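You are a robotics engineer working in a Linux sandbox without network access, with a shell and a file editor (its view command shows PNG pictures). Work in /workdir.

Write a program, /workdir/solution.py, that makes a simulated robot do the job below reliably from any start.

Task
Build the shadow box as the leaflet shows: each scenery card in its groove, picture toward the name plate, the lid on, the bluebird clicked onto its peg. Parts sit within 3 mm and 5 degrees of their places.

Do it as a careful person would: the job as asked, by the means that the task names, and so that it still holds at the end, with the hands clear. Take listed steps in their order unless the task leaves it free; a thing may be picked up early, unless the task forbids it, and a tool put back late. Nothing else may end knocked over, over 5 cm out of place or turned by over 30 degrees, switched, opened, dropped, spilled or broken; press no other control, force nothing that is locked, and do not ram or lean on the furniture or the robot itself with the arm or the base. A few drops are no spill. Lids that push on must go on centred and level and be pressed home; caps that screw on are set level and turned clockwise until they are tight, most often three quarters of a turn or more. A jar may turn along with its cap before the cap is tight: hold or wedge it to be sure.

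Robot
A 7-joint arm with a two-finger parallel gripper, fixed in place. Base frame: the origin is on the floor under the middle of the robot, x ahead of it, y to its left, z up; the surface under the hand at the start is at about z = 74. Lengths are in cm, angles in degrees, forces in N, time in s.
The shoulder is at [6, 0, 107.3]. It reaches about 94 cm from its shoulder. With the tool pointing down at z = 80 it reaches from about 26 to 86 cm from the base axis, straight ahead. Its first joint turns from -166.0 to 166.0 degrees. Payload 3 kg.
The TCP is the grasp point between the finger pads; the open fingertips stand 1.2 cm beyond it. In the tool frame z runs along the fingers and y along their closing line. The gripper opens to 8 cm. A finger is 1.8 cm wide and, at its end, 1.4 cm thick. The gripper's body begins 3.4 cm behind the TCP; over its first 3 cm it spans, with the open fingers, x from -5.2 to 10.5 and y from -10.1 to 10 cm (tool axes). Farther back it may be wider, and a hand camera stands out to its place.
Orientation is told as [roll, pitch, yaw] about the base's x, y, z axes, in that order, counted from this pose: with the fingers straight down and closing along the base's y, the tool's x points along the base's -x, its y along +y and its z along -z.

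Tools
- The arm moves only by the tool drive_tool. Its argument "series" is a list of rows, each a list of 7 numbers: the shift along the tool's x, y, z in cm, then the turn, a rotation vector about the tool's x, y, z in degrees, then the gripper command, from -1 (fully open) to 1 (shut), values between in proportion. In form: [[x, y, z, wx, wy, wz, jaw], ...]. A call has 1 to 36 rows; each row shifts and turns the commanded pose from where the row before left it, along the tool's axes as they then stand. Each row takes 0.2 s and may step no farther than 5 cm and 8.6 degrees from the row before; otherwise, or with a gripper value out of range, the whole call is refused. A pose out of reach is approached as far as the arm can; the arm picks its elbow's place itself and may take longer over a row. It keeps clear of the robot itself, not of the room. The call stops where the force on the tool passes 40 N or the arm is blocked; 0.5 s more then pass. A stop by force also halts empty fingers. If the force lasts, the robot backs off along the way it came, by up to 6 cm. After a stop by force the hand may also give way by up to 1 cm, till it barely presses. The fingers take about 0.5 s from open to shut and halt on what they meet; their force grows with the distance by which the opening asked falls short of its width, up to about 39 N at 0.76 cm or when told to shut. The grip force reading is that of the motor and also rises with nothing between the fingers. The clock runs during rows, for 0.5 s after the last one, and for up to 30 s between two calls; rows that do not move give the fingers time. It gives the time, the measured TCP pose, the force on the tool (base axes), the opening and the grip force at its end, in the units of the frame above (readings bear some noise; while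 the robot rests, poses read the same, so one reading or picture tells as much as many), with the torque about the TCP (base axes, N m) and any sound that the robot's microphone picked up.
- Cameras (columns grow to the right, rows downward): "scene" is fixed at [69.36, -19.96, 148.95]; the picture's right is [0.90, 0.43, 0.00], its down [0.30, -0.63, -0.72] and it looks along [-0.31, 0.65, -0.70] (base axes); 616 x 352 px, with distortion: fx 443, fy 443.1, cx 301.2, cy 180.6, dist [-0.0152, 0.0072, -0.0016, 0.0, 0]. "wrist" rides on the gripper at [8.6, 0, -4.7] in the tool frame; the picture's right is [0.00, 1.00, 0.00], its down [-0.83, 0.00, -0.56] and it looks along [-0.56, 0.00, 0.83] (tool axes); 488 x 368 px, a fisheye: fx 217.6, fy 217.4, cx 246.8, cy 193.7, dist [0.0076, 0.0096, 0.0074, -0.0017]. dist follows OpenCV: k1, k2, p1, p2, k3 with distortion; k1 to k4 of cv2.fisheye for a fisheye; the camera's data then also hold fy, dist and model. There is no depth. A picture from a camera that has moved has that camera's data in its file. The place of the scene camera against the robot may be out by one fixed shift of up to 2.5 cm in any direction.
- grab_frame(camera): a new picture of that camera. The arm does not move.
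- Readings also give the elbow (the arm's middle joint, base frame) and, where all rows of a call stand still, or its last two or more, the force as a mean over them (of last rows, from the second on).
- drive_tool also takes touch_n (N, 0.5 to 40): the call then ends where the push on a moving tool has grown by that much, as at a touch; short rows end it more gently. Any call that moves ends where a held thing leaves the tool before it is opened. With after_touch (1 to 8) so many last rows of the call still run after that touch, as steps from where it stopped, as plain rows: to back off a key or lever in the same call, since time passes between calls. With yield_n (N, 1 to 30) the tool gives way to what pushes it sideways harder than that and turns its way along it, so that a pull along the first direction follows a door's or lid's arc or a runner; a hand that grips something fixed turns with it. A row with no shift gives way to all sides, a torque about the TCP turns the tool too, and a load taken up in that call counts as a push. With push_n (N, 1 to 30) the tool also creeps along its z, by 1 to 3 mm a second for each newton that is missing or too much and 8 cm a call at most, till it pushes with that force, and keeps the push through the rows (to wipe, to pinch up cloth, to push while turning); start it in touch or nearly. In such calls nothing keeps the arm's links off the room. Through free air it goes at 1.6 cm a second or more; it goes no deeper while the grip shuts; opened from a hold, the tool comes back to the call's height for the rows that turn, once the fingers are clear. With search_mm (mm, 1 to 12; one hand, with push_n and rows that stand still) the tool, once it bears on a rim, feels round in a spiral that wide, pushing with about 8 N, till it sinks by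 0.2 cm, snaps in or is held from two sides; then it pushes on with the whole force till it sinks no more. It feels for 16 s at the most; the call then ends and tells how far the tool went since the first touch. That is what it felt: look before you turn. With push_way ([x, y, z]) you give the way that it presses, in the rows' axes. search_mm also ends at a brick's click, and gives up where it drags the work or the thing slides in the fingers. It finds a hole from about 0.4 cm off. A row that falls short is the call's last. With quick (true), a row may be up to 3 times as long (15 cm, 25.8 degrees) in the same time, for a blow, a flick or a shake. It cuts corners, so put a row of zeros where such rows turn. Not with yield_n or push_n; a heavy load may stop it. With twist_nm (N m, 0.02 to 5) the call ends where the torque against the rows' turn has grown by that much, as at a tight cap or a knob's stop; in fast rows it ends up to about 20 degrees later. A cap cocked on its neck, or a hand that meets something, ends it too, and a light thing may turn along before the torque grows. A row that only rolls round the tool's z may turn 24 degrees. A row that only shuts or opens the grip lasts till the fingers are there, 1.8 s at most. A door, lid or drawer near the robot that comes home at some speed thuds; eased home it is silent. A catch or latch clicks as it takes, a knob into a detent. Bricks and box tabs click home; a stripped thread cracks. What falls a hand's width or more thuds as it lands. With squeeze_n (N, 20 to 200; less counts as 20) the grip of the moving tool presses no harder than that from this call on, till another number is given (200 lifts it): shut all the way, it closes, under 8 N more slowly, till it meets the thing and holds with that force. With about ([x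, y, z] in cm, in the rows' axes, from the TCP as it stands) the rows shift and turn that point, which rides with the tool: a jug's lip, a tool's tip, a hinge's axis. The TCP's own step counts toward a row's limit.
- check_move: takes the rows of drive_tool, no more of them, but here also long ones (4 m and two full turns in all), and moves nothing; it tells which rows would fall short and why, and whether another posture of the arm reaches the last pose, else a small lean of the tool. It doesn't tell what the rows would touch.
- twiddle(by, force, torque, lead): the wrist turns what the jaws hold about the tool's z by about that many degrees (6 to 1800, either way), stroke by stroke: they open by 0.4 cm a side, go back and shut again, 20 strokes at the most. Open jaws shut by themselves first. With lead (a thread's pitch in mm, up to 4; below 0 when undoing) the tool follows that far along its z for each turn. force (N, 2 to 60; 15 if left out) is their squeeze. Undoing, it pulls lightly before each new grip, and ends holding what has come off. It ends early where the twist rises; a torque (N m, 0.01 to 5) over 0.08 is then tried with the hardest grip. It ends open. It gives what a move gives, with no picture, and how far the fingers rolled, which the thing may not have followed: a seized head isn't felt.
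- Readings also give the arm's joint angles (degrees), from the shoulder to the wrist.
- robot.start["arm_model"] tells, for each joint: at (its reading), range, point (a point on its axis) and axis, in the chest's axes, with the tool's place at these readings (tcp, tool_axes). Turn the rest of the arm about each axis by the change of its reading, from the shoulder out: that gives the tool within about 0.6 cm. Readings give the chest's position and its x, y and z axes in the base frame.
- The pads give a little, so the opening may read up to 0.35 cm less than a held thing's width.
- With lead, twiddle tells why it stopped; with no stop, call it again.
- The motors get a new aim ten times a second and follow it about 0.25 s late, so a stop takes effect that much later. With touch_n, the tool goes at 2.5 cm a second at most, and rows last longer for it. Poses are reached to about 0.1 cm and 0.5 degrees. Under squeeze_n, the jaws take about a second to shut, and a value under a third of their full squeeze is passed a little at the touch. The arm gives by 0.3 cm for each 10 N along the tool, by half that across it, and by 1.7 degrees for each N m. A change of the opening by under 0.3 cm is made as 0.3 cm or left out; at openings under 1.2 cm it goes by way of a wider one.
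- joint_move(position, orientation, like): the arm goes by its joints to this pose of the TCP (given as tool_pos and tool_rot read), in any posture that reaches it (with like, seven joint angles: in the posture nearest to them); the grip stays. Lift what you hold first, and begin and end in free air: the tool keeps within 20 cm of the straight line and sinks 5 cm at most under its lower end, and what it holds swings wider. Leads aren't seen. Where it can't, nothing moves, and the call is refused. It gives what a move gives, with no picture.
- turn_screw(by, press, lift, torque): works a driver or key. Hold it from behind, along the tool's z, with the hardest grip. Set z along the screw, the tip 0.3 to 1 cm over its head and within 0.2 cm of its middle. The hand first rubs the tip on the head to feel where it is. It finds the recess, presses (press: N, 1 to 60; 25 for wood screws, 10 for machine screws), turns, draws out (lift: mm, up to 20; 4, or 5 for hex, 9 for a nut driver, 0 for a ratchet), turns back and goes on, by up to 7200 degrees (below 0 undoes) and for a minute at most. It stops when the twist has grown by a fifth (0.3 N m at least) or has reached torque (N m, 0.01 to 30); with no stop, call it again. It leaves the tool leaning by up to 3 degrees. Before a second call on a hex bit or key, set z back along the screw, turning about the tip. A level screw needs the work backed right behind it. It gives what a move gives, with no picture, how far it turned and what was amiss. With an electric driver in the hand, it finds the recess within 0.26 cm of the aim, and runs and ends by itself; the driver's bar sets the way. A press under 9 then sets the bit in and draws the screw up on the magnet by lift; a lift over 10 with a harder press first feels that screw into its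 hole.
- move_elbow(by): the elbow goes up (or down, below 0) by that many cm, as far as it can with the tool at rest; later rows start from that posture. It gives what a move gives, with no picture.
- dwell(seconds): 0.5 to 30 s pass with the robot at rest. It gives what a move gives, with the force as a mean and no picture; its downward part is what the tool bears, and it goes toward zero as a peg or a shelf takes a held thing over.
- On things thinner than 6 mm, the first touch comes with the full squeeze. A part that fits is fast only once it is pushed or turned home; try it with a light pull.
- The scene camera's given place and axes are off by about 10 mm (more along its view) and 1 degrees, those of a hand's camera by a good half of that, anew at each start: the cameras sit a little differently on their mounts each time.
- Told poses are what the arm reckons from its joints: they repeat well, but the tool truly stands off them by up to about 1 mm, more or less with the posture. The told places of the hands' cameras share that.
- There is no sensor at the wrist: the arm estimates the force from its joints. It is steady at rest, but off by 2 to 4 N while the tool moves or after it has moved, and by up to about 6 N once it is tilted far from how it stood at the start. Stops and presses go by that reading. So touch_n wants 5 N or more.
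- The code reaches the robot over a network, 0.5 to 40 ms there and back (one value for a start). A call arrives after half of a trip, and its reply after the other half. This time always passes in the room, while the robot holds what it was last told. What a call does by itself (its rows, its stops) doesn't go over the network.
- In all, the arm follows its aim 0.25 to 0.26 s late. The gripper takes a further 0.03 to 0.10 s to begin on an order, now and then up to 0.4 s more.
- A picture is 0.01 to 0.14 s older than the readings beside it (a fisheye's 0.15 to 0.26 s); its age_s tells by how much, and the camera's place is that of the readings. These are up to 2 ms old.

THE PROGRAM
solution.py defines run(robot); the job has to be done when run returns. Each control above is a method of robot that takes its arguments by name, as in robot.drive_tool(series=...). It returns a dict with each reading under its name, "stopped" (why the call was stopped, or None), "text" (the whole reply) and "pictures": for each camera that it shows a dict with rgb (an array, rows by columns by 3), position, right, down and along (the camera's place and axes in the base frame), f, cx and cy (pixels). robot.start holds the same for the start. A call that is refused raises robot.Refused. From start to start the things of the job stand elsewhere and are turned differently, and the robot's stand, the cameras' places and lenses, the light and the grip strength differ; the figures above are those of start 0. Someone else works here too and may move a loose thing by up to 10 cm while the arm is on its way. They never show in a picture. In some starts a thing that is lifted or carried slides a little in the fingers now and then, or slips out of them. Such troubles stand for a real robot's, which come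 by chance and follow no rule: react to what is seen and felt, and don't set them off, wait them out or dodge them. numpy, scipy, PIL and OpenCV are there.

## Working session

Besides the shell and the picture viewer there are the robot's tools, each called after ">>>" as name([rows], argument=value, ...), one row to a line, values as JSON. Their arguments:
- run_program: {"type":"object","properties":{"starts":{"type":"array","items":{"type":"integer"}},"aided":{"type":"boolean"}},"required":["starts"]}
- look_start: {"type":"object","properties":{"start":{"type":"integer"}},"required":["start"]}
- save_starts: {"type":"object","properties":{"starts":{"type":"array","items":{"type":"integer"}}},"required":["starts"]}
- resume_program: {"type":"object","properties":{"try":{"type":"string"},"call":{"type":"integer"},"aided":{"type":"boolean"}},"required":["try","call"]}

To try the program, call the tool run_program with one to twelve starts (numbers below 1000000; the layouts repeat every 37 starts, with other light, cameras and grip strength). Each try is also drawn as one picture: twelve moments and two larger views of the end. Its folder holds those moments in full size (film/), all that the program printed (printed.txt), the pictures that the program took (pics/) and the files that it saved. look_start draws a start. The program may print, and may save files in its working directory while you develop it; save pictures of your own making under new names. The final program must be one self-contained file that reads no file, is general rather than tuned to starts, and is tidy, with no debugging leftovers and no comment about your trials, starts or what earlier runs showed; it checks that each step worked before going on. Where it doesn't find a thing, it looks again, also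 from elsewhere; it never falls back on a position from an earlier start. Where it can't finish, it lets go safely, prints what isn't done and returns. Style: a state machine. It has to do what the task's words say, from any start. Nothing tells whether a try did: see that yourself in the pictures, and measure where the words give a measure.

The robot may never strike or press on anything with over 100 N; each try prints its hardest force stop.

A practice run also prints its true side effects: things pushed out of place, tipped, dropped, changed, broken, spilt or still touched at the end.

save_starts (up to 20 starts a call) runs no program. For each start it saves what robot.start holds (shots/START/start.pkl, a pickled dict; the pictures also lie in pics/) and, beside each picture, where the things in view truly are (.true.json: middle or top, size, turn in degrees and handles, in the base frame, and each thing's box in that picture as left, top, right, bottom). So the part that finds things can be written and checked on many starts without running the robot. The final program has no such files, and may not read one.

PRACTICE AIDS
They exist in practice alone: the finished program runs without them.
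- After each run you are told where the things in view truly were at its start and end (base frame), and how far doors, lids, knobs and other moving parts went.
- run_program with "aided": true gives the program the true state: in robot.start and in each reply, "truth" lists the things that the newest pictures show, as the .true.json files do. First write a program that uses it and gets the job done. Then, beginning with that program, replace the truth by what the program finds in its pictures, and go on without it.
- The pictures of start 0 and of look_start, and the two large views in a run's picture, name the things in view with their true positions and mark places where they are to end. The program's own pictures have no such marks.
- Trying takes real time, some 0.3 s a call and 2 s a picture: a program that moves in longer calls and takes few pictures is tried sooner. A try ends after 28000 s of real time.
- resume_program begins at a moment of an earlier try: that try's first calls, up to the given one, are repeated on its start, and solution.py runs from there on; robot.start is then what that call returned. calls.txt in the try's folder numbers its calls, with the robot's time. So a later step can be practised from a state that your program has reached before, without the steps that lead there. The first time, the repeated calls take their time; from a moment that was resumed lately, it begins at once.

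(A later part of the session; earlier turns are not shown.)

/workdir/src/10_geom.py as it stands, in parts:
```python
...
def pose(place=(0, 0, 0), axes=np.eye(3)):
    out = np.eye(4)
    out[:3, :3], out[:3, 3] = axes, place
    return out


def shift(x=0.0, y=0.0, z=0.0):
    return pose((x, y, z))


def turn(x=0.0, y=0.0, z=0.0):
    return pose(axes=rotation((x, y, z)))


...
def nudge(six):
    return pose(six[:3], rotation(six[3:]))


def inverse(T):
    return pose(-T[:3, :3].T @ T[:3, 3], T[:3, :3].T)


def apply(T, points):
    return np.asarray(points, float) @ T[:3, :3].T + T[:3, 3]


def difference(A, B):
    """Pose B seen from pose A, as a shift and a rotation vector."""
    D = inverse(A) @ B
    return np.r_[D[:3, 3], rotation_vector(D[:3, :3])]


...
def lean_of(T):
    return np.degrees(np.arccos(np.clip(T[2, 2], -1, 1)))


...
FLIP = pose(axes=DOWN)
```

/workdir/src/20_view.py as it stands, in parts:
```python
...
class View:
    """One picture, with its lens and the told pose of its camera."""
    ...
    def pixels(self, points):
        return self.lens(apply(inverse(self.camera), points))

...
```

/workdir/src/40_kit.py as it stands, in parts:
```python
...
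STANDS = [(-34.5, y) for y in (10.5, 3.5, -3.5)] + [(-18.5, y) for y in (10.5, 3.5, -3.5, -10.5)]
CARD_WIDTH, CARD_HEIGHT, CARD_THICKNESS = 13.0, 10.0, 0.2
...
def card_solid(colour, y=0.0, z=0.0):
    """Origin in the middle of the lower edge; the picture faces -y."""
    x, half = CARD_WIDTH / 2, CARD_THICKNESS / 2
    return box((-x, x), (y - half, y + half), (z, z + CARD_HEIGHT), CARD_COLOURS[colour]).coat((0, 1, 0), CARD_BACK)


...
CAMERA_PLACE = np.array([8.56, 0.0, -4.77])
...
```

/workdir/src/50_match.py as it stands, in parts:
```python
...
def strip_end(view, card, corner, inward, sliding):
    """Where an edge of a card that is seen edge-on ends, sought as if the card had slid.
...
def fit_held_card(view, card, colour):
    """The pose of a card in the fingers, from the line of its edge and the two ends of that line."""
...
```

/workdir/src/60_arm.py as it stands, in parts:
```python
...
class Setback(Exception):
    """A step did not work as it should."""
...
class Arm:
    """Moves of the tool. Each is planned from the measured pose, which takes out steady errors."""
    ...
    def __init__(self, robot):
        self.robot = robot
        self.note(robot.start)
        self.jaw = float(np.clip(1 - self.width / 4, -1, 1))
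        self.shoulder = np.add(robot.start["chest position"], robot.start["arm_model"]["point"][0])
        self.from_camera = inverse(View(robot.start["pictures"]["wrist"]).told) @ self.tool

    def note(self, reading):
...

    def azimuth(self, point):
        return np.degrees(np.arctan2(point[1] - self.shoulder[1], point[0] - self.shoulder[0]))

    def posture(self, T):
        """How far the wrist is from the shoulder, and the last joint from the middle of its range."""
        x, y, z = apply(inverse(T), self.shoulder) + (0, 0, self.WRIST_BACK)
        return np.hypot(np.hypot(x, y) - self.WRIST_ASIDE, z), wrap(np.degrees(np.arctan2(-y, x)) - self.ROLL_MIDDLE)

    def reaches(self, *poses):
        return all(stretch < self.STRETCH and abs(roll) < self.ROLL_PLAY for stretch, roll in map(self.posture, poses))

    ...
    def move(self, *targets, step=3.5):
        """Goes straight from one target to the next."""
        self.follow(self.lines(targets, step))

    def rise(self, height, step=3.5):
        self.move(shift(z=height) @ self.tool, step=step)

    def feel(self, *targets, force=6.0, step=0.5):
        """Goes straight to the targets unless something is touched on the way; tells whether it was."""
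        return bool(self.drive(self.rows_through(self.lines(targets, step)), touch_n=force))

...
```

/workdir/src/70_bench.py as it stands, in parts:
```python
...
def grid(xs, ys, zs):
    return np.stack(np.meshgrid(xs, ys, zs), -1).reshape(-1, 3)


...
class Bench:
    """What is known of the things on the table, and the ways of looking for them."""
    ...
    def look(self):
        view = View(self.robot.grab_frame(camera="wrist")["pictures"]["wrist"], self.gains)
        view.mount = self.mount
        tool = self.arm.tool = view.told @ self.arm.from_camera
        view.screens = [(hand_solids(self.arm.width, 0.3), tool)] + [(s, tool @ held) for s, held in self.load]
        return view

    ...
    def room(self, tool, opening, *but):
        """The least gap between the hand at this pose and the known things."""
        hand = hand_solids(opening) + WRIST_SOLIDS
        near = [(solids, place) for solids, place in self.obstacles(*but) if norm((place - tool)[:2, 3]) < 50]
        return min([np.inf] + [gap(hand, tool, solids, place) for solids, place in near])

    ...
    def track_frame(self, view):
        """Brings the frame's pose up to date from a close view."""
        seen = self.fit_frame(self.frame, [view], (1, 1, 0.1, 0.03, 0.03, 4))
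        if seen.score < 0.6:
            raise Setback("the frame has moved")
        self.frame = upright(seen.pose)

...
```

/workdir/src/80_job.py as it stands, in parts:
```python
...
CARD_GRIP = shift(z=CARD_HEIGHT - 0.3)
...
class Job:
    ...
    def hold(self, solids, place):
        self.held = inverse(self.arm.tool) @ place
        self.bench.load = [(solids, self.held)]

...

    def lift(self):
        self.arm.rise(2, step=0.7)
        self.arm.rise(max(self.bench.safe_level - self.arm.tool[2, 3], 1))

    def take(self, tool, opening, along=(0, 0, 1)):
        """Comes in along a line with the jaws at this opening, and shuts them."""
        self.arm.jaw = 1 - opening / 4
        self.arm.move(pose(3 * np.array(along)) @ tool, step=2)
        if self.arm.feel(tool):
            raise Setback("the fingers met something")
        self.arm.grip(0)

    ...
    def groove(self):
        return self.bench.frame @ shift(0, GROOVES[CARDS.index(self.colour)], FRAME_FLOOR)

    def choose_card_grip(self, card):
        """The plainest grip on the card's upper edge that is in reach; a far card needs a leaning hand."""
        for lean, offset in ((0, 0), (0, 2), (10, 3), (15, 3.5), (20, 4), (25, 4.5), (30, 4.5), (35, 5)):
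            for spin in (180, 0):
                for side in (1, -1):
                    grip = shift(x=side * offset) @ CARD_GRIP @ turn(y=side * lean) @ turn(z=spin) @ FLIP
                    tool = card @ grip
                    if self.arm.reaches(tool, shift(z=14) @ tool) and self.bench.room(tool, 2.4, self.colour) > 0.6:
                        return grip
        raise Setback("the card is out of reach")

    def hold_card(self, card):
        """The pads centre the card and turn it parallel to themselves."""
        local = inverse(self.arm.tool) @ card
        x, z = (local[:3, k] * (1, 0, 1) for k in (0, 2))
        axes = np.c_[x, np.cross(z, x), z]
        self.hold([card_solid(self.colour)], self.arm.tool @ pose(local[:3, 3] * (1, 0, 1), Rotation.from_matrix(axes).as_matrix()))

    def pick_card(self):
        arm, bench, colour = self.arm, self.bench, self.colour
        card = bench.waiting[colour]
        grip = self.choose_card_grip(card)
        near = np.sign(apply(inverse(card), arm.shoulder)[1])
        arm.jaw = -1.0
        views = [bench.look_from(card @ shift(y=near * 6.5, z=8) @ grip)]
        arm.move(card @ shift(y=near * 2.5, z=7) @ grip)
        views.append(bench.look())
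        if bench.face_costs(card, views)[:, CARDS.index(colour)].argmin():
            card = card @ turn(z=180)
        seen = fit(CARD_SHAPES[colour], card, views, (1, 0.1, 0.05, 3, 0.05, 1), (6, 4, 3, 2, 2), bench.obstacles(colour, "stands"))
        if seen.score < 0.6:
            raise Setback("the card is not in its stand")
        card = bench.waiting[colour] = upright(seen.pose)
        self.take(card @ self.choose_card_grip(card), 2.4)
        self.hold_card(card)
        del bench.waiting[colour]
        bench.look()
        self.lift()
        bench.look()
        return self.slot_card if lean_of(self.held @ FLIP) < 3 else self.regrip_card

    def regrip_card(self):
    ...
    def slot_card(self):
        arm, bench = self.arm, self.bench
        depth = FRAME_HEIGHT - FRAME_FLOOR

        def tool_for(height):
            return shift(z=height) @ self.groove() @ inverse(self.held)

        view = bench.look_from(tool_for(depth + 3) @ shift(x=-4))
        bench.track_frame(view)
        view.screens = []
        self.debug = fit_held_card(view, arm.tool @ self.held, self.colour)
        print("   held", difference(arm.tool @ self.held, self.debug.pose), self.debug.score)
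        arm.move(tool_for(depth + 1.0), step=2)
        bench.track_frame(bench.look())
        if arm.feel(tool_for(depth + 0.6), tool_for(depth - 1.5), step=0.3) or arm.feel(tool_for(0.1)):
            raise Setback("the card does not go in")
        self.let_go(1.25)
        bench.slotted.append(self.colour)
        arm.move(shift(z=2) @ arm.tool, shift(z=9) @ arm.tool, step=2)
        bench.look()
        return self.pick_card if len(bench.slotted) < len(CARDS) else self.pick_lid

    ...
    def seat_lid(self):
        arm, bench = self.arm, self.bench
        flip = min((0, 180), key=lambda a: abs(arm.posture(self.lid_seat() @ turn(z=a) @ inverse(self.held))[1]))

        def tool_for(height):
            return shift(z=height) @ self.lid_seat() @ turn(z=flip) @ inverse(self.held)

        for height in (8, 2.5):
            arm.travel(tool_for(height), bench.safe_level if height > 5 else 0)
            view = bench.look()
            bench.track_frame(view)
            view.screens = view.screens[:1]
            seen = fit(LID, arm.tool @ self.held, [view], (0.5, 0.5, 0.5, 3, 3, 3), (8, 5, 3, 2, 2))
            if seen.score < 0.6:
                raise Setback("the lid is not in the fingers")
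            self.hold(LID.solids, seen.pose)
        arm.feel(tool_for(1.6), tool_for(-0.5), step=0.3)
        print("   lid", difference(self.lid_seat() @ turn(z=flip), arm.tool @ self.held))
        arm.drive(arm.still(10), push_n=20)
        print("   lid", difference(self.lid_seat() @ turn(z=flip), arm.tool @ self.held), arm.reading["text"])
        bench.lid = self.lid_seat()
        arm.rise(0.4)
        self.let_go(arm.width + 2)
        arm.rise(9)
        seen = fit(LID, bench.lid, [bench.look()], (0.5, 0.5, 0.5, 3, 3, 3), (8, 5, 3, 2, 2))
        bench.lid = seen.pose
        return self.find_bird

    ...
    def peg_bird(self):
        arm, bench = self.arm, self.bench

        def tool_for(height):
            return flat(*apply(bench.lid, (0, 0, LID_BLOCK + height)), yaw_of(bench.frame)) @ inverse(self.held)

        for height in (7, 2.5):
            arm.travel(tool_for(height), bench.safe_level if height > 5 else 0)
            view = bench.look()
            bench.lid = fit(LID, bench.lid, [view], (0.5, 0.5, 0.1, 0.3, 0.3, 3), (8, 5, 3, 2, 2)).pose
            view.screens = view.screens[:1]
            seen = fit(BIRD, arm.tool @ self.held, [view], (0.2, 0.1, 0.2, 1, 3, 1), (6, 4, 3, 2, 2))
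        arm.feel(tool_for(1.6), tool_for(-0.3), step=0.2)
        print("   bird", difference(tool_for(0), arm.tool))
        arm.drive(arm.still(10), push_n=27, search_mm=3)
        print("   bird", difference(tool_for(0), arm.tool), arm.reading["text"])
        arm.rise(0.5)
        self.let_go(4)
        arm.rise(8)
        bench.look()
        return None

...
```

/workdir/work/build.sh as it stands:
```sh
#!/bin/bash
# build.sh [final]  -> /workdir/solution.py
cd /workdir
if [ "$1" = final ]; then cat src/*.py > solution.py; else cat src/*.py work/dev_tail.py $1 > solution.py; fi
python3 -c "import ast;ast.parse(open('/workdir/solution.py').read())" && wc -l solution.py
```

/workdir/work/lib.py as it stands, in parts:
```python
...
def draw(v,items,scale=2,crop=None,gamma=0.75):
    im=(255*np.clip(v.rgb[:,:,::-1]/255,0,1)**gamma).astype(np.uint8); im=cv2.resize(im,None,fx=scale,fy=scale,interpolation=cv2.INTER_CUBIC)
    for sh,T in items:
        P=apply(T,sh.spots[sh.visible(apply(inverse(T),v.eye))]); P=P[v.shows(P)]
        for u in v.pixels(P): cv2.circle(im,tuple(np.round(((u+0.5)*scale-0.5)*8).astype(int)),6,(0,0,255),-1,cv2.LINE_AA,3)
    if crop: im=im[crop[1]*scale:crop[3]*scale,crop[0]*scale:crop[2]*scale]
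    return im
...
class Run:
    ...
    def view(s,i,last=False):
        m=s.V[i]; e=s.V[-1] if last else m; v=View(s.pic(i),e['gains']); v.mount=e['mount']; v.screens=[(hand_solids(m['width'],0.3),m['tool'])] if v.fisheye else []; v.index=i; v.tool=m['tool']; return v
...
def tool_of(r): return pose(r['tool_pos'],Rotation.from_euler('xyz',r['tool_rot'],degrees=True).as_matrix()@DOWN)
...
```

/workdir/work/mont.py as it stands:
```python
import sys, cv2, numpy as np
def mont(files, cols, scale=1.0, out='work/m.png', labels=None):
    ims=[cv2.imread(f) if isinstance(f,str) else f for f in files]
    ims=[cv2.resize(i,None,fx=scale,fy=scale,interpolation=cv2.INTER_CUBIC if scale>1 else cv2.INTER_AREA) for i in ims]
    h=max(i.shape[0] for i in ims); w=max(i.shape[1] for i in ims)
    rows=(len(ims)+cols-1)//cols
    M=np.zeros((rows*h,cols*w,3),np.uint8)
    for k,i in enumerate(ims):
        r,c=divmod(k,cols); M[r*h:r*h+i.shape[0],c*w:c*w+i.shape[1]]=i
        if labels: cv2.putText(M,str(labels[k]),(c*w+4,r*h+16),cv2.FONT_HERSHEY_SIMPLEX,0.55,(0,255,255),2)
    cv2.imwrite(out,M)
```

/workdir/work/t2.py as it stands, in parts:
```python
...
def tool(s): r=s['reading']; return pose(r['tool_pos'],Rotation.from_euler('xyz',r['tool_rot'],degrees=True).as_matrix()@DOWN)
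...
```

>>> run_program(starts=[35,13], aided=true)

```text
start 35: the program ran to its end; ended at 66 s after 36 calls; force stops 0; side effects: scene sky is still touched; picture: runs/009_start35/film.png
truly, at the start (base frame, cm): shadow box frame middle [42.0, 32.1, 80.7], turned -45.0 degrees; blue scenery card middle [24.6, 63.5, 79.9], turned -45.0 degrees; purple scenery card middle [26.0, 42.3, 79.9], turned -45.0 degrees; teal scenery card middle [14.7, 53.6, 79.9], turned -45.0 degrees; green scenery card middle [35.9, 52.2, 79.9], turned -45.0 degrees; brown scenery card middle [20.9, 37.3, 79.9], turned -45.0 degrees; yellow scenery card middle [19.6, 58.6, 79.9], turned -45.0 degrees; red scenery card middle [30.8, 47.1, 79.9], turned -45.0 degrees; shadow box lid middle [57.8, 18.3, 77.1], turned -45.0 degrees; wooden bluebird middle [63.5, -1.3, 75.9], turned 41.0 degrees; shadow box project board middle [41.6, 31.7, 75.2], turned -45.0 degrees
truly, at the end (base frame, cm): shadow box frame middle [42.0, 32.1, 80.7], turned -45.0 degrees; blue scenery card middle [47.6, 37.9, 91.4], turned -45.0 degrees; purple scenery card middle [26.0, 42.3, 79.9], turned -45.0 degrees; teal scenery card middle [14.7, 53.6, 79.9], turned -45.0 degrees; green scenery card middle [35.9, 52.2, 79.9], turned -45.0 degrees; brown scenery card middle [20.9, 37.3, 79.9], turned -45.0 degrees; yellow scenery card middle [19.6, 58.6, 79.9], turned -45.0 degrees; red scenery card middle [30.8, 47.1, 79.9], turned -45.0 degrees; shadow box lid middle [57.8, 18.3, 77.1], turned -45.0 degrees; wooden bluebird middle [63.5, -1.3, 75.9], turned 41.0 degrees; shadow box project board middle [41.6, 31.7, 75.2], turned -45.0 degrees; shadow box leaflet middle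 [61.4, 60.3, 87.3], turned -40.0 degrees
  0.02  0.11] score 0.49 n 1088
  fit LID v[0, 1, 2] search_lid<survey at [56.16 16.36 74.97] yaw -45.22 lean 0.19 moved [-0.08 -0.21  0.11 -0.07  0.17 -0.08] score 0.54 n 1144
#21 50s pick_card 23r  p[20.06, 58.84, 92.6] r[-0.1, 0.1, 134.9] F[-0.8, -2.5, -0.8] w8.01 q7 -58.4  
#23 51s pick_card 4r  p[22.95, 61.76, 91.59] r[-0.1, 0.1, 134.9] F[-0.4, -0.1, -1.9] w8.01 q7 -60.4  
  fit blue v[10, 11] pick_card at [24.68 63.48 74.85] yaw -45.11 lean 0.03 moved [-0.08  0.02 -0.02  0.03  0.01  0.03] score 0.87 n 439
#25 53s take<pick_card 5r  p[24.61, 63.58, 87.56] r[-0.3, -0.2, 134.9] F[0.0, -2.3, -0.1] w2.42 q7 -61.5  
#26 55s feel<take<pick_card 7r {'touch_n': 6.0} p[24.71, 63.5, 84.57] r[0.4, -0.2, 134.9] F[-1.4, 0.6, -0.3] w2.42 q7 -62.6  
#27 56s grip<take<pick_card 4r {'squeeze_n': 200} p[24.71, 63.5, 84.56] r[0.4, -0.2, 134.9] F[-1.6, 0.4, -0.4] w0.17 q7 -62.6  
#29 58s rise<lift<pick_card 5r  p[24.74, 63.48, 86.56] r[0.4, -0.2, 134.9] F[-2.1, -1.6, -1.1] w0.17 q7 -62.4  
#30 60s rise<lift<pick_card 6r  p[24.67, 63.46, 99.33] r[0.3, -0.2, 134.9] F[-0.9, -1.8, 0.0] w0.17 q7 -61.5  
#32 63s slot_card 12r  p[45.0, 40.81, 99.34] r[-0.1, 0.0, 135.0] F[-1.8, 0.8, -0.3] w0.17 q7 -89.6  
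  fit FRAME v[14] fit_frame<track_frame<slot_card at [42.63 32.64 74.92] yaw -45.13 lean 0.09 moved [ 0.    0.   -0.   -0.   -0.   -0.01] score 0.79 n 1581
  fit ? v[14] fit_held_card<slot_card at [45.11 40.74 89.58] yaw -45.31 lean 0.34 moved [-0.    0.07  0.    0.18 -0.   -0.3 ] score 0.84 n 285
   held [-0.16  0.07  0.03  0.18  0.37 -0.3 ] 0.84044532293237
#34 64s slot_card 5r  p[47.63, 37.8, 97.37] r[-0.4, -0.4, 135.1] F[-2.8, -0.8, -0.2] w0.17 q7 -95.5  
  fit FRAME v[15] fit_frame<track_frame<slot_card at [42.64 32.66 74.93] yaw -45.18 lean 0.03 moved [ 0.   -0.    0.   -0.02 -0.01  0.  ] score 0.85 n 1228
#36 66s feel<slot_card 9r {'touch_n': 6.0} p[47.73, 37.81, 96.04] r[0.1, -0.4, 134.7] F[-0.7, -2.4, 0.6] w0.17 q7 -95.5 stopped in row 7: the force on the tool changed by as much as was asked; the commanded pose now lies on the row's line, as far along as the tool got 
Traceback (most recent call last):
  File "solution.py", line 1355, in run
    _run(rec)
    ~~~~^^^^^
  File "solution.py", line 1300, in run
    Job(robot).run()
    ~~~~~~~~~~~~~~^^
  File "solution.py", line 1296, in run
    state = state()
  File "solution.py", line 1128, in slot_card
    raise Setback("the card does not go in")
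<run_path>.Setback: the card does not go in
cpu 8 s, calls 36, views 16

start 13: the program ran to its end; ended at 45 s after 20 calls; force stops 0; side effects: none; picture: runs/009_start13/film.png
truly, at the start (base frame, cm): shadow box frame middle [46.1, 56.0, 80.7], turned -56.0 degrees; blue scenery card middle [26.0, 84.4, 79.9], turned -45.0 degrees; purple scenery card middle [27.6, 63.2, 79.9], turned -45.0 degrees; teal scenery card middle [16.2, 74.4, 79.9], turned -45.0 degrees; green scenery card middle [37.4, 73.2, 79.9], turned -45.0 degrees; brown scenery card middle [22.5, 58.1, 79.9], turned -45.0 degrees; yellow scenery card middle [21.1, 79.4, 79.9], turned -45.0 degrees; red scenery card middle [32.3, 68.0, 79.9], turned -45.0 degrees; shadow box lid middle [54.6, 33.2, 77.1], turned -148.0 degrees; wooden bluebird middle [74.1, 29.1, 75.9], turned 50.0 degrees; shadow box project board middle [43.2, 52.7, 75.2], turned -45.0 degrees
truly, at the end (base frame, cm): shadow box frame middle [46.1, 56.0, 80.7], turned -56.0 degrees; blue scenery card middle [26.0, 84.4, 79.9], turned -45.0 degrees; purple scenery card middle [27.6, 63.2, 79.9], turned -45.0 degrees; teal scenery card middle [16.2, 74.4, 79.9], turned -45.0 degrees; green scenery card middle [37.4, 73.2, 79.9], turned -45.0 degrees; brown scenery card middle [22.5, 58.1, 79.9], turned -45.0 degrees; yellow scenery card middle [21.1, 79.4, 79.9], turned -45.0 degrees; red scenery card middle [32.3, 68.0, 79.9], turned -45.0 degrees; shadow box lid middle [54.6, 33.2, 77.1], turned -148.0 degrees; wooden bluebird middle [74.1, 29.1, 75.9], turned 50.0 degrees; shadow box project board middle [43.2, 52.7, 75.2], turned -45.0 degrees
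 -13.9, 100.9] F[-1.0, 0.7, -0.2] w8.01 q7 -45.5  
  fit FRAME v[6] fit_frame<calibrate<survey at [46.88 56.56 74.91] yaw -55.75 lean 0.14 moved [-0.   -0.01  0.   -0.01  0.03 -0.01] score 0.80 n 1454
  fit FRAME v[3, 4, 5, 6] calibrate<survey at [46.9  56.6  74.92] yaw -55.66 lean 0.16 moved [ 0.03  0.02 -0.   -0.01 -0.14  0.14] score 0.77 n 6320
#15 35s calibrate<survey 23r  p[41.57, 60.1, 98.58] r[14.3, 13.9, -169.4] F[1.7, 0.3, -0.8] w8.01 q7 -114.8  
  fit FRAME v[7] fit_frame<calibrate<survey at [46.85 56.59 74.94] yaw -55.61 lean 0.11 moved [ 0.    0.   -0.    0.01 -0.02  0.  ] score 0.77 n 1754
  fit FRAME v[3, 4, 5, 6, 7] calibrate<survey at [46.88 56.59 74.91] yaw -55.52 lean 0.14 moved [-0.   -0.02 -0.01 -0.01 -0.04  0.14] score 0.76 n 8074
#17 38s calibrate<survey 12r  p[51.43, 52.97, 98.72] r[-14.2, -14.1, -169.3] F[-0.6, 1.7, 1.0] w8.01 q7 -148.1  
  fit FRAME v[8] fit_frame<calibrate<survey at [46.89 56.61 74.85] yaw -55.63 lean 0.28 moved [-0.01  0.   -0.    0.03  0.05 -0.04] score 0.79 n 1409
  fit FRAME v[3, 4, 5, 6, 7, 8] calibrate<survey at [46.89 56.6  74.89] yaw -55.59 lean 0.15 moved [ 0.    0.   -0.02  0.01  0.02 -0.07] score 0.77 n 9489
  fit BOARD v[0, 1, 2] survey at [43.24 52.76 74.84] yaw -44.53 lean 0.11 moved [ 0.1  -0.22 -0.07  0.01  0.1   0.1 ] score 0.67 n 1795
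#19 45s sort_cards<survey 29r  p[23.0, 60.5, 105.42] r[0.2, -24.9, 74.3] F[-0.4, 2.2, 2.2] w8.01 q7 1.7  
  fit LID v[0, 1, 2] search_lid<survey at [54.74 33.33 74.83] yaw 32.20 lean 0.36 moved [ 0.14 -0.1  -0.01  0.17  0.32 -1.27] score 0.90 n 1188
  fit LID v[0, 1, 2] search_lid<survey at [53.06 32.26 74.79] yaw 32.21 lean 0.79 moved [ 0.26  0.08 -0.06  0.14 -0.78 -1.26] score 0.44 n 1177
  fit LID v[0, 1, 2] search_lid<survey at [60.9  37.17 74.74] yaw 32.16 lean 0.79 moved [-0.03 -0.02 -0.1   0.52  0.6  -1.31] score 0.46 n 1190
  fit LID v[0, 1, 2] search_lid<survey at [53.38 35.49 74.87] yaw 31.63 lean 1.79 moved [ 0.04  0.28  0.03 -1.64  0.72 -1.83] score 0.51 n 1229
Traceback (most recent call last):
  File "solution.py", line 1355, in run
    _run(rec)
    ~~~~^^^^^
  File "solution.py", line 1300, in run
    Job(robot).run()
    ~~~~~~~~~~~~~~^^
  File "solution.py", line 1296, in run
    state = state()
  File "solution.py", line 1071, in pick_card
    grip = self.choose_card_grip(card)
  File "solution.py", line 1059, in choose_card_grip
    raise Setback("the card is out of reach")
<run_path>.Setback: the card is out of reach
cpu 8 s, calls 20, views 10
```

```bash
cd /workdir/work; cat > t7.py <<'E'
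from lib import *
r=Run('009_start35'); ims=[]
nominal=inverse(tool_of(r.L['start']))@View(r.L['start']['pictures']['wrist']).told
H=r.V[13]['load'][0]
for i in (12,13,14,15):
    v=r.view(i); T=v.tool@H
    im=draw(v,[],4,None,0.8)
    for P in grid((-6.5,6.5),(-.1,.1),(0,10)):
        u=v.pixels(apply(T,P)); cv2.circle(im,tuple(np.round((u+.5)*4-.5).astype(int)),2,(0,0,255),-1)
    ims.append(im[70*4:350*4,212*4:278*4])
    v.screens=[]; s=fit_held_card(v,T,'blue'); print(i,difference(T,s.pose),s.score,strip_end(v,s.pose,np.array([6.5,0,0]),np.array([0,0,1.]),np.array([1.,0,0])),difference(tool_of(r.C[r.V[i]['call']-1][2]),v.tool))
mont(ims,8,1,'a.png')
r=Run('009_start13'); 
class R: start=r.L['start']
arm=Arm(R); b=Bench(R,arm); m=r.V[-1]; b.board=m['board']; b.frame=m['frame']
b.waiting={c:b.board@shift(*xy) for c,xy in zip(['blue','yellow','teal','green','red','purple','brown'],STANDS)}
card=b.waiting['blue']
for lean, offset in ((20, 4), (25, 4.5), (30, 4.5), (30,5.2), (35, 5),(35,3),(40,3),(45,2),(45,0)):
    for spin in (180, 0):
        grip = shift(x=offset) @ CARD_GRIP @ turn(y=lean) @ turn(z=spin) @ FLIP; tool=card@grip
        print(lean,offset,spin,np.array(arm.posture(tool)),np.array(arm.posture(shift(z=14)@tool)),round(b.room(tool,2.4,'blue'),2))
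E
python3 t7.py
```

```text
12 [-0.23  0.06 -0.    0.1   0.51 -0.27] 0.8653310156559723 (np.float64(96.43994320980536), np.float32(1.0)) [ 0.1   0.01  0.03 -0.08  0.08  0.  ]
13 [-0.1   0.03  0.06 -0.1   0.23 -0.12] 0.91049117690888 (np.float64(94.79446009462902), np.float32(0.99752957)) [ 0.06  0.07  0.01 -0.12  0.09  0.04]
14 [-0.16  0.07  0.03  0.18  0.37 -0.3 ] 0.84044532293237 (np.float64(95.62329440905104), np.float32(1.0)) [ 0.09  0.04  0.04 -0.1   0.09  0.01]
15 [ 0.34  0.05  0.25  0.09 -0.71 -0.25] 0.8188763969403006 (np.float64(89.48937155462679), np.float32(0.9679551)) [ 0.11  0.02  0.02 -0.12  0.1   0.06]
20 4 180 [ 73.03 -22.55] [ 73.5  -19.47] 1.56
20 4 0 [ 73.03 157.45] [ 73.5  160.53] 2.1
25 4.5 180 [ 72.24 -25.  ] [ 72.56 -21.08] 0.52
25 4.5 0 [ 72.24 155.  ] [ 72.56 158.92] 1.54
30 4.5 180 [ 71.74 -27.34] [ 71.87 -22.58] -0.53
30 4.5 0 [ 71.74 152.66] [ 71.87 157.42] 0.95
30 5.2 180 [ 71.47 -27.77] [ 71.61 -22.98] -0.53
30 5.2 0 [ 71.47 152.23] [ 71.61 157.02] 0.95
35 5 180 [ 71.13 -30.17] [ 71.06 -24.55] -1.57
35 5 0 [ 71.13 149.83] [ 71.06 155.45] 0.36
35 3 180 [ 71.89 -29.  ] [ 71.8  -23.45] -1.57
35 3 0 [ 71.89 151.  ] [ 71.8  156.55] 0.36
40 3 180 [ 71.52 -31.74] [ 71.22 -25.36] -2.61
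40 3 0 [ 71.52 148.26] [ 71.22 154.64] -0.23
45 2 180 [ 71.6  -34.13] [ 71.07 -26.97] -2.9
45 2 0 [ 71.6  145.87] [ 71.07 153.03] -0.11
45 0 180 [ 72.38 -33.08] [ 71.84 -25.99] -2.9
45 0 0 [ 72.38 146.92] [ 71.84 154.01] 0.41
```

View /workdir/work/a.png

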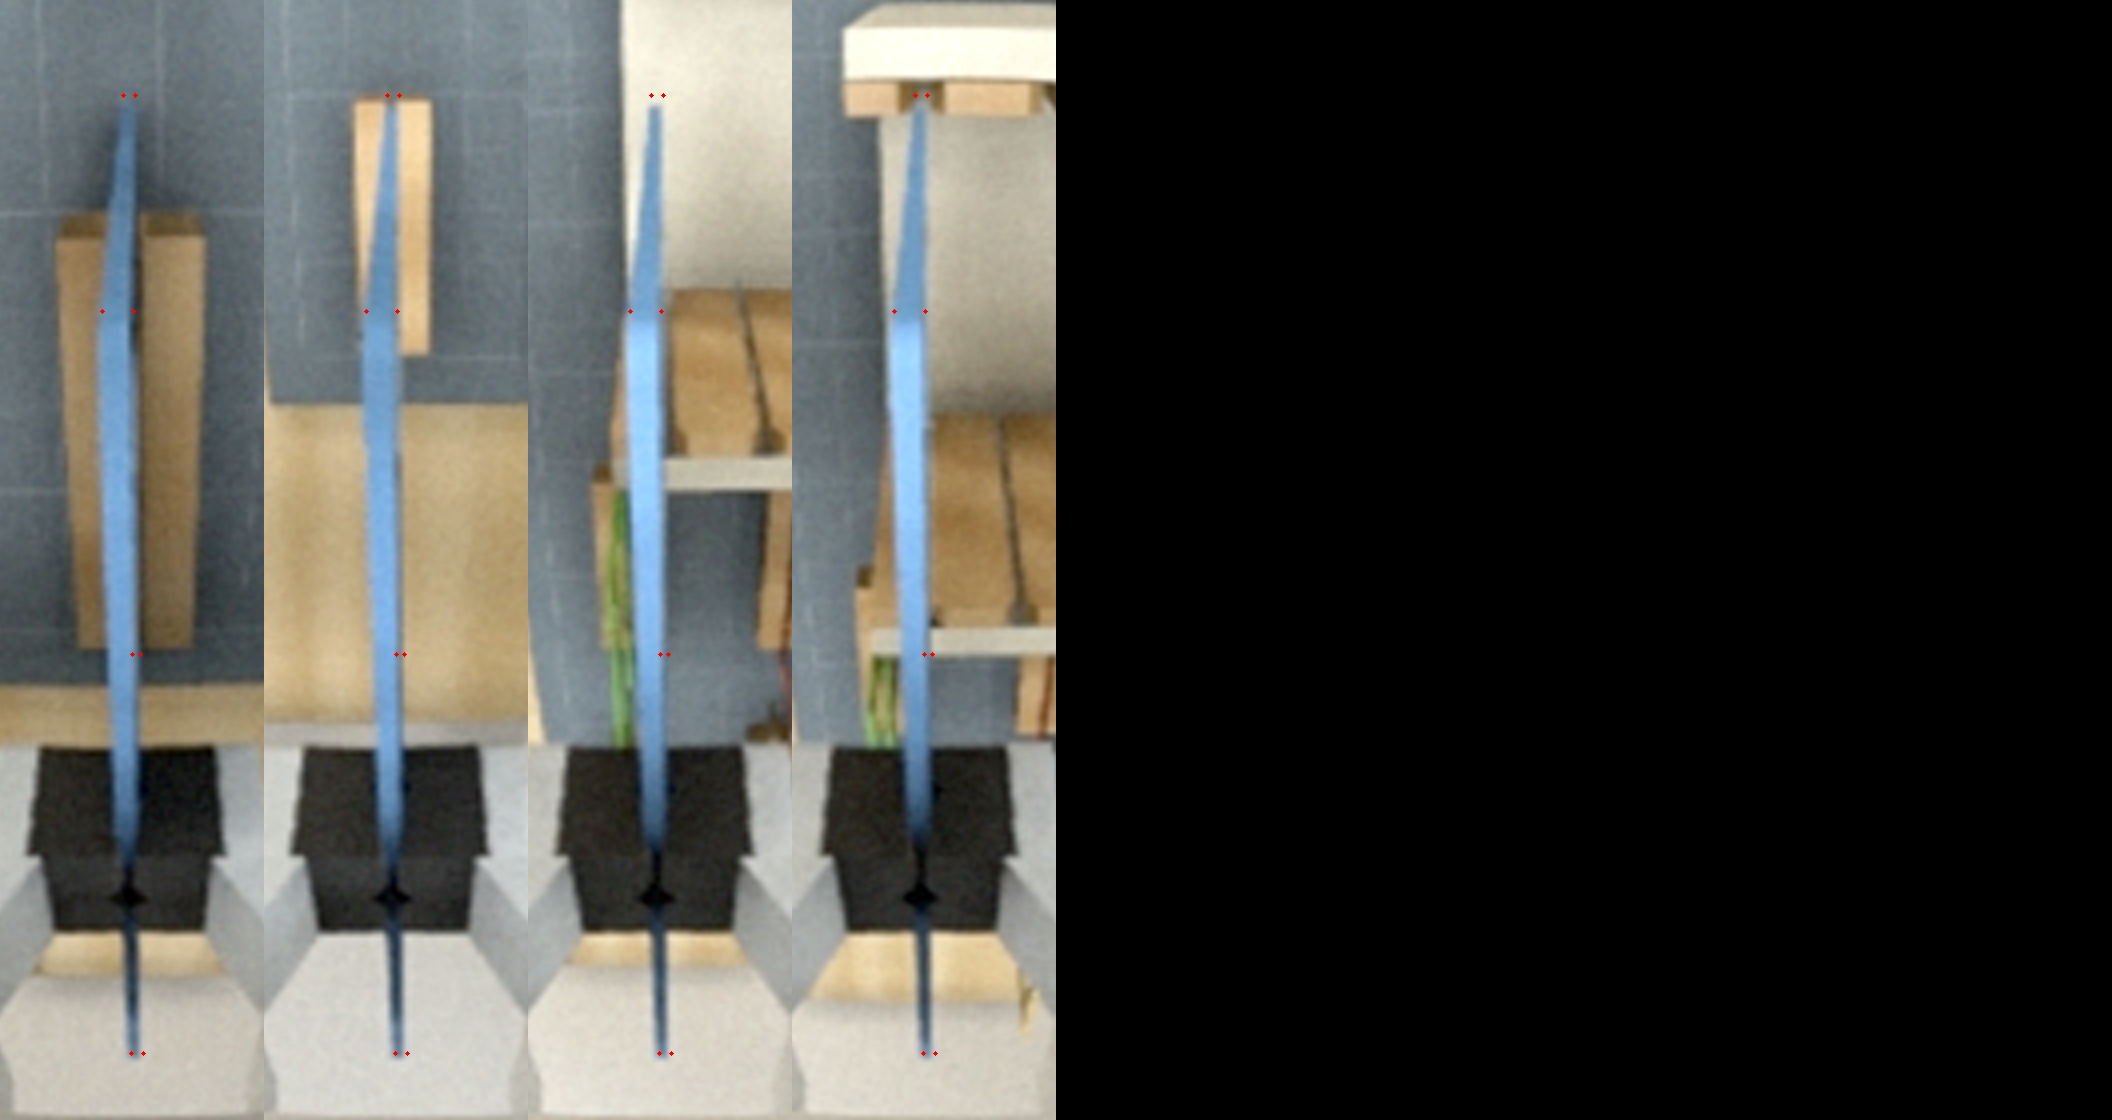

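```bash
cd /workdir; python3 - <<'E'
p='src/60_arm.py'; s=open(p).read()
s=s.replace('''        self.from_camera = inverse(View(robot.start["pictures"]["wrist"]).told) @ self.tool
''','''        self.from_camera = []
''')
s=s.replace('''    def azimuth(self''','''    def steady(self, camera):
        """The told pose of the wrist camera bears less noise than the tool's own reading."""
        self.from_camera.append(difference(camera, self.tool))
        self.tool = camera @ nudge(np.mean(self.from_camera, axis=0))

    def slid(self, target, point):
        """The present orientation, placed so that a point (in tool axes) is where the target would put it."""
        return pose(apply(target, point) - apply(self.tool, point)) @ self.tool

    def azimuth(self''')
open(p,'w').write(s)
p='src/70_bench.py'; s=open(p).read()
s=s.replace('''        view.mount = self.mount
        tool = self.arm.tool = view.told @ self.arm.from_camera
''','''        self.arm.steady(view.told)
        view.mount, tool = self.mount, self.arm.tool
''')
open(p,'w').write(s)
p='src/80_job.py'; s=open(p).read()
a=s.index('    def choose_card_grip'); b=s.index('    def hold_card')
s=s[:a]+'''    def choose_card_grip(self, card):
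        """The plainest grip on the card's upper edge that is in reach, as a pose of the tool.

        A far card is tipped toward the robot within its stand's play, and taken off centre by a leaning hand.
        """
        near = np.sign(apply(inverse(card), self.arm.shoulder))
        for tip, offset, lean in ((0, 0, 0), (3, 0, 0), (3, 3, 0), (3, 4, 12), (3, 4.5, 20), (3, 4.5, 30), (3.5, 5.2, 32)):
            tipped = card @ shift(z=0.8) @ turn(x=-near[1] * tip) @ shift(z=-0.8)
            grips = [shift(x=near[0] * offset) @ CARD_GRIP @ turn(y=near[0] * lean) @ turn(z=spin) @ FLIP for spin in (180, 0)]
            for grip in sorted(grips, key=lambda g: max(abs(self.arm.posture(T @ g)[1]) for T in (card, self.groove()))):
                tool = tipped @ grip
                if self.arm.reaches(tool, tipped @ shift(z=15) @ grip) and self.bench.room(tool, 2.4, self.colour) > 0.6:
                    return tipped, grip
        raise Setback("the card is out of reach")

'''+s[b:]
s=s.replace('''        grip = self.choose_card_grip(card)
        near''','''        _, grip = self.choose_card_grip(card)
        near''')
s=s.replace('''        self.take(card @ self.choose_card_grip(card), 2.4)
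        self.hold_card(card)
        del bench.waiting[colour]
        bench.look()
        self.lift()
        bench.look()
        return self.slot_card if lean_of(self.held @ FLIP) < 3 else self.regrip_card
''','''        card, grip = self.choose_card_grip(card)
        self.take(card @ grip, 2.4, card[:3, 2])
        self.hold_card(card)
        del bench.waiting[colour]
        bench.look()
        self.lift(card[:3, 2])
        bench.look()
        overlook = abs(apply(inverse(self.held), CAMERA_PLACE)[0]) - CARD_WIDTH / 2
        return self.slot_card if lean_of(self.held @ FLIP) < 3 and overlook > 1 else self.regrip_card
''')
s=s.replace('''    def lift(self):
        self.arm.rise(2, step=0.7)
        self.arm.rise(max(self.bench.safe_level - self.arm.tool[2, 3], 1))
''','''    def lift(self, along=(0, 0, 1)):
        height = max(self.bench.safe_level - self.arm.tool[2, 3] - 2, 1)
        self.arm.move(pose(2 * np.array(along)) @ self.arm.tool, step=0.7)
        self.arm.move(pose(height * np.array(along)) @ self.arm.tool)
''')
s=s.replace('''        if self.arm.feel(tool):
''','''        if self.arm.feel(self.arm.slid(tool, (0, 0, 0))):
''')
s=s.replace('''        self.debug = fit_held_card(view, arm.tool @ self.held, self.colour)
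        print("   held", difference(arm.tool @ self.held, self.debug.pose), self.debug.score)
        arm.move(tool_for(depth + 1.0), step=2)
        bench.track_frame(bench.look())
        if arm.feel(tool_for(depth + 0.6), tool_for(depth - 1.5), step=0.3) or arm.feel(tool_for(0.1)):
            raise Setback("the card does not go in")
''','''        seen = fit_held_card(view, arm.tool @ self.held, self.colour)
        print("   held", difference(arm.tool @ self.held, seen.pose), seen.score)
        self.hold([card_solid(self.colour)], seen.pose)
        arm.move(tool_for(depth + 0.8), step=2)
        bench.track_frame(bench.look())
        foot = self.held[:3, 3]
        print("   hover", difference(self.groove(), arm.tool @ self.held))
        if arm.feel(*(arm.slid(tool_for(depth + z), foot) for z in (0.5, -1.0)), step=0.2):
            raise Setback("the card does not go in")
        print("   in", difference(self.groove(), arm.tool @ self.held))
        if arm.feel(arm.slid(tool_for(0.1), apply(self.held, (0, 0, CARD_HEIGHT / 2)))):
            raise Setback("the card sticks")
''')
s=s.replace('''        arm.feel(tool_for(1.6), tool_for(-0.5), step=0.3)
''','''        arm.feel(*(arm.slid(tool_for(z), self.held[:3, 3]) for z in (1.6, -0.5)), step=0.25)
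''')
s=s.replace('''        arm.feel(tool_for(1.6), tool_for(-0.3), step=0.2)
''','''        arm.feel(*(arm.slid(tool_for(z), self.held[:3, 3]) for z in (1.6, -0.3)), step=0.2)
''')
open(p,'w').write(s)
E
work/build.sh
```

```text
1384 solution.py
```

>>> run_program(starts=[35,13], aided=true)

```text
start 35: the program ran to its end; ended at 174 s after 116 calls; force stops 0; side effects: scene branch is still touched; picture: runs/010_start35/film.png
truly, at the start (base frame, cm): shadow box frame middle [42.0, 32.1, 80.7], turned -45.0 degrees; blue scenery card middle [24.6, 63.5, 79.9], turned -45.0 degrees; purple scenery card middle [26.0, 42.3, 79.9], turned -45.0 degrees; teal scenery card middle [14.7, 53.6, 79.9], turned -45.0 degrees; green scenery card middle [35.9, 52.2, 79.9], turned -45.0 degrees; brown scenery card middle [20.9, 37.3, 79.9], turned -45.0 degrees; yellow scenery card middle [19.6, 58.6, 79.9], turned -45.0 degrees; red scenery card middle [30.8, 47.1, 79.9], turned -45.0 degrees; shadow box lid middle [57.8, 18.3, 77.1], turned -45.0 degrees; wooden bluebird middle [63.5, -1.3, 75.9], turned 41.0 degrees; shadow box project board middle [41.6, 31.7, 75.2], turned -45.0 degrees
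truly, at the end (base frame, cm): shadow box frame middle [42.0, 32.1, 80.7], turned -45.0 degrees; blue scenery card middle [47.8, 37.8, 81.5], turned -45.0 degrees; purple scenery card middle [46.0, 36.2, 81.5], turned -45.0 degrees; teal scenery card middle [44.3, 34.5, 81.5], turned -45.0 degrees; green scenery card middle [42.7, 32.7, 81.5], turned -45.0 degrees; brown scenery card middle [41.1, 31.1, 91.4], turned -45.0 degrees; yellow scenery card middle [19.6, 58.6, 79.9], turned -45.0 degrees; red scenery card middle [30.8, 47.1, 79.9], turned -45.0 degrees; shadow box lid middle [57.8, 18.3, 77.1], turned -45.0 degrees; wooden bluebird middle [63.5, -1.3, 75.9], turned 41.0 degrees; shadow box project board middle [41.6, 31.7, 75.2], turned -45.0 degrees; shadow box leaflet middle [61.4, 60.3, 87.3], turned -40.0 degrees
w1.23 q7 -95.0  
#99 155s slot_card 7r  p[42.72, 32.58, 95.27] r[-0.1, 0.1, 135.2] F[0.6, -0.6, -2.0] w1.23 q7 -93.5  
#101 159s pick_card 14r  p[16.5, 32.72, 92.59] r[-0.2, -0.3, 135.0] F[-1.8, -1.6, -1.8] w7.98 q7 -68.2  
#103 160s pick_card 4r  p[19.43, 35.46, 91.54] r[0.1, 0.0, 134.5] F[-2.3, -0.8, -0.6] w7.98 q7 -68.4  
  fit brown v[38, 39] pick_card at [21.12 37.36 74.86] yaw -45.12 lean 2.27 moved [-0.1   0.07 -0.01  2.27 -0.    0.01] score 0.90 n 424
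#105 162s take<pick_card 5r  p[21.08, 37.46, 87.53] r[0.2, 0.1, 135.1] F[-2.5, -1.0, -0.4] w2.45 q7 -67.5  
#106 163s feel<take<pick_card 6r {'touch_n': 6.0} p[21.14, 37.29, 84.59] r[0.2, 0.1, 135.1] F[-0.2, -1.0, -1.9] w2.45 q7 -65.9  
#107 165s grip<take<pick_card 4r {'squeeze_n': 200} p[21.13, 37.29, 84.6] r[0.2, 0.1, 135.1] F[-0.4, -1.1, -1.4] w0.14 q7 -65.9  
#109 166s lift<pick_card 5r  p[21.13, 37.34, 86.58] r[0.2, 0.1, 135.1] F[-1.1, -0.2, -0.4] w0.14 q7 -67.2  
#110 168s lift<pick_card 6r  p[21.05, 37.2, 99.38] r[0.0, 0.0, 135.0] F[-0.3, -1.0, -1.2] w0.14 q7 -70.7  
#112 170s slot_card 8r  p[38.21, 33.73, 99.33] r[-0.1, 0.2, 134.7] F[0.8, -1.7, -0.6] w0.14 q7 -88.0  
  fit FRAME v[42] fit_frame<track_frame<slot_card at [42.67 32.67 74.86] yaw -45.10 lean 0.02 moved [-0.   -0.   -0.01 -0.01 -0.01  0.01] score 0.79 n 1260
  fit ? v[42] fit_held_card<slot_card at [38.2  33.79 89.56] yaw -45.53 lean 0.07 moved [-0.    0.01  0.   -0.08 -0.   -0.17] score 0.88 n 270
   held [-0.06  0.01  0.01 -0.08  0.14 -0.17] 0.8782473313396468
#114 172s slot_card 5r  p[40.93, 30.92, 97.03] r[-0.1, 0.2, 135.2] F[-0.4, -0.6, -0.2] w0.14 q7 -93.2  
  fit FRAME v[43] fit_frame<track_frame<slot_card at [42.66 32.66 74.88] yaw -45.09 lean 0.03 moved [ 0.   -0.   -0.01 -0.01 -0.02  0.01] score 0.86 n 1018
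   hover [-0.05 -0.04 10.84 -0.    0.06  0.14]
#116 174s feel<slot_card 9r {'touch_n': 6.0} p[41.12, 30.97, 96.1] r[-0.1, 0.2, 135.2] F[-2.5, -0.3, 1.0] w0.14 q7 -93.3 stopped in row 8: the force on the tool changed by as much as was asked; the commanded pose now lies on the row's line, as far along as the tool got 
Traceback (most recent call last):
  File "solution.py", line 1377, in run
    _run(rec)
    ~~~~^^^^^
  File "solution.py", line 1322, in run
    Job(robot).run()
    ~~~~~~~~~~~~~~^^
  File "solution.py", line 1318, in run
    state = state()
  File "solution.py", line 1147, in slot_card
    raise Setback("the card does not go in")
<run_path>.Setback: the card does not go in
cpu 9 s, calls 116, views 44

start 13: the program ran to its end; ended at 70 s after 33 calls; force stops 0; side effects: scene sky is still touched; picture: runs/010_start13/film.png
truly, at the start (base frame, cm): shadow box frame middle [46.1, 56.0, 80.7], turned -56.0 degrees; blue scenery card middle [26.0, 84.4, 79.9], turned -45.0 degrees; purple scenery card middle [27.6, 63.2, 79.9], turned -45.0 degrees; teal scenery card middle [16.2, 74.4, 79.9], turned -45.0 degrees; green scenery card middle [37.4, 73.2, 79.9], turned -45.0 degrees; brown scenery card middle [22.5, 58.1, 79.9], turned -45.0 degrees; yellow scenery card middle [21.1, 79.4, 79.9], turned -45.0 degrees; red scenery card middle [32.3, 68.0, 79.9], turned -45.0 degrees; shadow box lid middle [54.6, 33.2, 77.1], turned -148.0 degrees; wooden bluebird middle [74.1, 29.1, 75.9], turned 50.0 degrees; shadow box project board middle [43.2, 52.7, 75.2], turned -45.0 degrees
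truly, at the end (base frame, cm): shadow box frame middle [46.4, 55.3, 80.7], turned -56.0 degrees; blue scenery card middle [63.2, 45.0, 94.2], turned -25.0 degrees; purple scenery card middle [27.8, 62.5, 79.9], turned -45.0 degrees; teal scenery card middle [16.4, 73.7, 79.9], turned -45.0 degrees; green scenery card middle [37.7, 72.4, 79.9], turned -45.0 degrees; brown scenery card middle [22.8, 57.3, 79.9], turned -45.0 degrees; yellow scenery card middle [21.3, 78.7, 79.9], turned -45.0 degrees; red scenery card middle [32.6, 67.3, 79.9], turned -45.0 degrees; shadow box lid middle [55.0, 32.6, 77.1], turned -148.0 degrees; wooden bluebird middle [74.5, 28.5, 75.9], turned 50.0 degrees; shadow box project board middle [43.5, 52.0, 75.2], turned -45.0 degrees; shadow box leaflet middle [62.7, 80.6, 87.3], turned -51.0 degrees
7 n 1797
#19 44s sort_cards<survey 29r  p[22.98, 60.5, 105.42] r[0.1, -25.0, 74.3] F[-0.1, 2.0, 0.5] w8.01 q7 2.0  
  fit LID v[0, 1, 2] search_lid<survey at [54.71 33.35 74.76] yaw 32.18 lean 0.45 moved [-0.14 -0.15 -0.07  0.32  0.31 -1.24] score 0.93 n 1185
  fit LID v[0, 1, 2] search_lid<survey at [53.04 32.3  74.78] yaw 32.13 lean 0.38 moved [ 0.01  0.03 -0.05  0.38  0.01 -1.28] score 0.43 n 1178
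  fit LID v[0, 1, 2] search_lid<survey at [60.86 37.19 74.74] yaw 32.12 lean 0.70 moved [-0.01 -0.01 -0.08  0.7  -0.   -1.29] score 0.44 n 1187
  fit LID v[0, 1, 2] search_lid<survey at [53.4  35.48 74.68] yaw 31.63 lean 1.76 moved [ 0.09  0.23 -0.14 -1.75  0.19 -1.78] score 0.52 n 1227
#21 53s pick_card 34r  p[24.69, 76.7, 92.6] r[-0.1, 30.0, -44.5] F[-0.9, 0.9, 1.1] w8.01 q7 99.2  
#23 54s pick_card 4r  p[27.42, 79.51, 91.48] r[-0.1, 30.0, -44.5] F[-0.8, 1.2, 0.3] w8.01 q7 101.1  
  fit blue v[10, 11] pick_card at [26.08 84.42 74.86] yaw -44.75 lean 0.05 moved [ 0.08  0.01  0.04  0.05 -0.   -0.16] score 0.86 n 419
#25 56s take<pick_card 5r  p[28.81, 80.73, 87.58] r[3.4, 29.9, -43.1] F[-2.4, 0.4, 0.6] w2.42 q7 99.4  
#26 58s feel<take<pick_card 7r {'touch_n': 6.0} p[28.92, 81.0, 84.56] r[3.4, 29.9, -43.0] F[-1.6, 2.1, 1.2] w2.42 q7 98.9  
#27 60s grip<take<pick_card 4r {'squeeze_n': 200} p[28.92, 80.99, 84.56] r[3.1, 29.9, -43.1] F[-0.7, 4.3, 1.2] w0.21 q7 99.1  
#29 61s lift<pick_card 5r  p[28.79, 80.8, 86.45] r[2.8, 29.9, -43.1] F[-3.3, -0.4, -1.4] w0.21 q7 99.5  
#30 63s lift<pick_card 6r  p[28.29, 80.4, 99.14] r[3.4, 29.9, -43.0] F[-1.0, 0.8, 0.2] w0.21 q7 104.0  
#32 69s regrip_card 36r  p[66.78, 43.08, 99.26] r[3.1, 30.0, -23.9] F[-0.9, 1.6, 1.0] w0.21 q7 56.1  
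#33 70s regrip_card 12r  p[66.75, 43.06, 99.26] r[3.2, 30.0, -23.4] F[-1.4, 1.4, 0.6] w0.21 q7 55.4  
Traceback (most recent call last):
  File "solution.py", line 1377, in run
    _run(rec)
    ~~~~^^^^^
  File "solution.py", line 1322, in run
    Job(robot).run()
    ~~~~~~~~~~~~~~^^
  File "solution.py", line 1318, in run
    state = state()
  File "solution.py", line 1117, in regrip_card
    arm.travel(shift(z=3) @ tools[0], bench.safe_level)
    ~~~~~~~~~~^^^^^^^^^^^^^^^^^^^^^^^^^^^^^^^^^^^^^^^^^
  File "solution.py", line 753, in travel
    self.follow(self.route(target, level))
    ~~~~~~~~~~~^^^^^^^^^^^^^^^^^^^^^^^^^^^
  File "solution.py", line 709, in follow
    raise Setback("the arm fell short of its aim")
<run_path>.Setback: the arm fell short of its aim
cpu 9 s, calls 33, views 14
```

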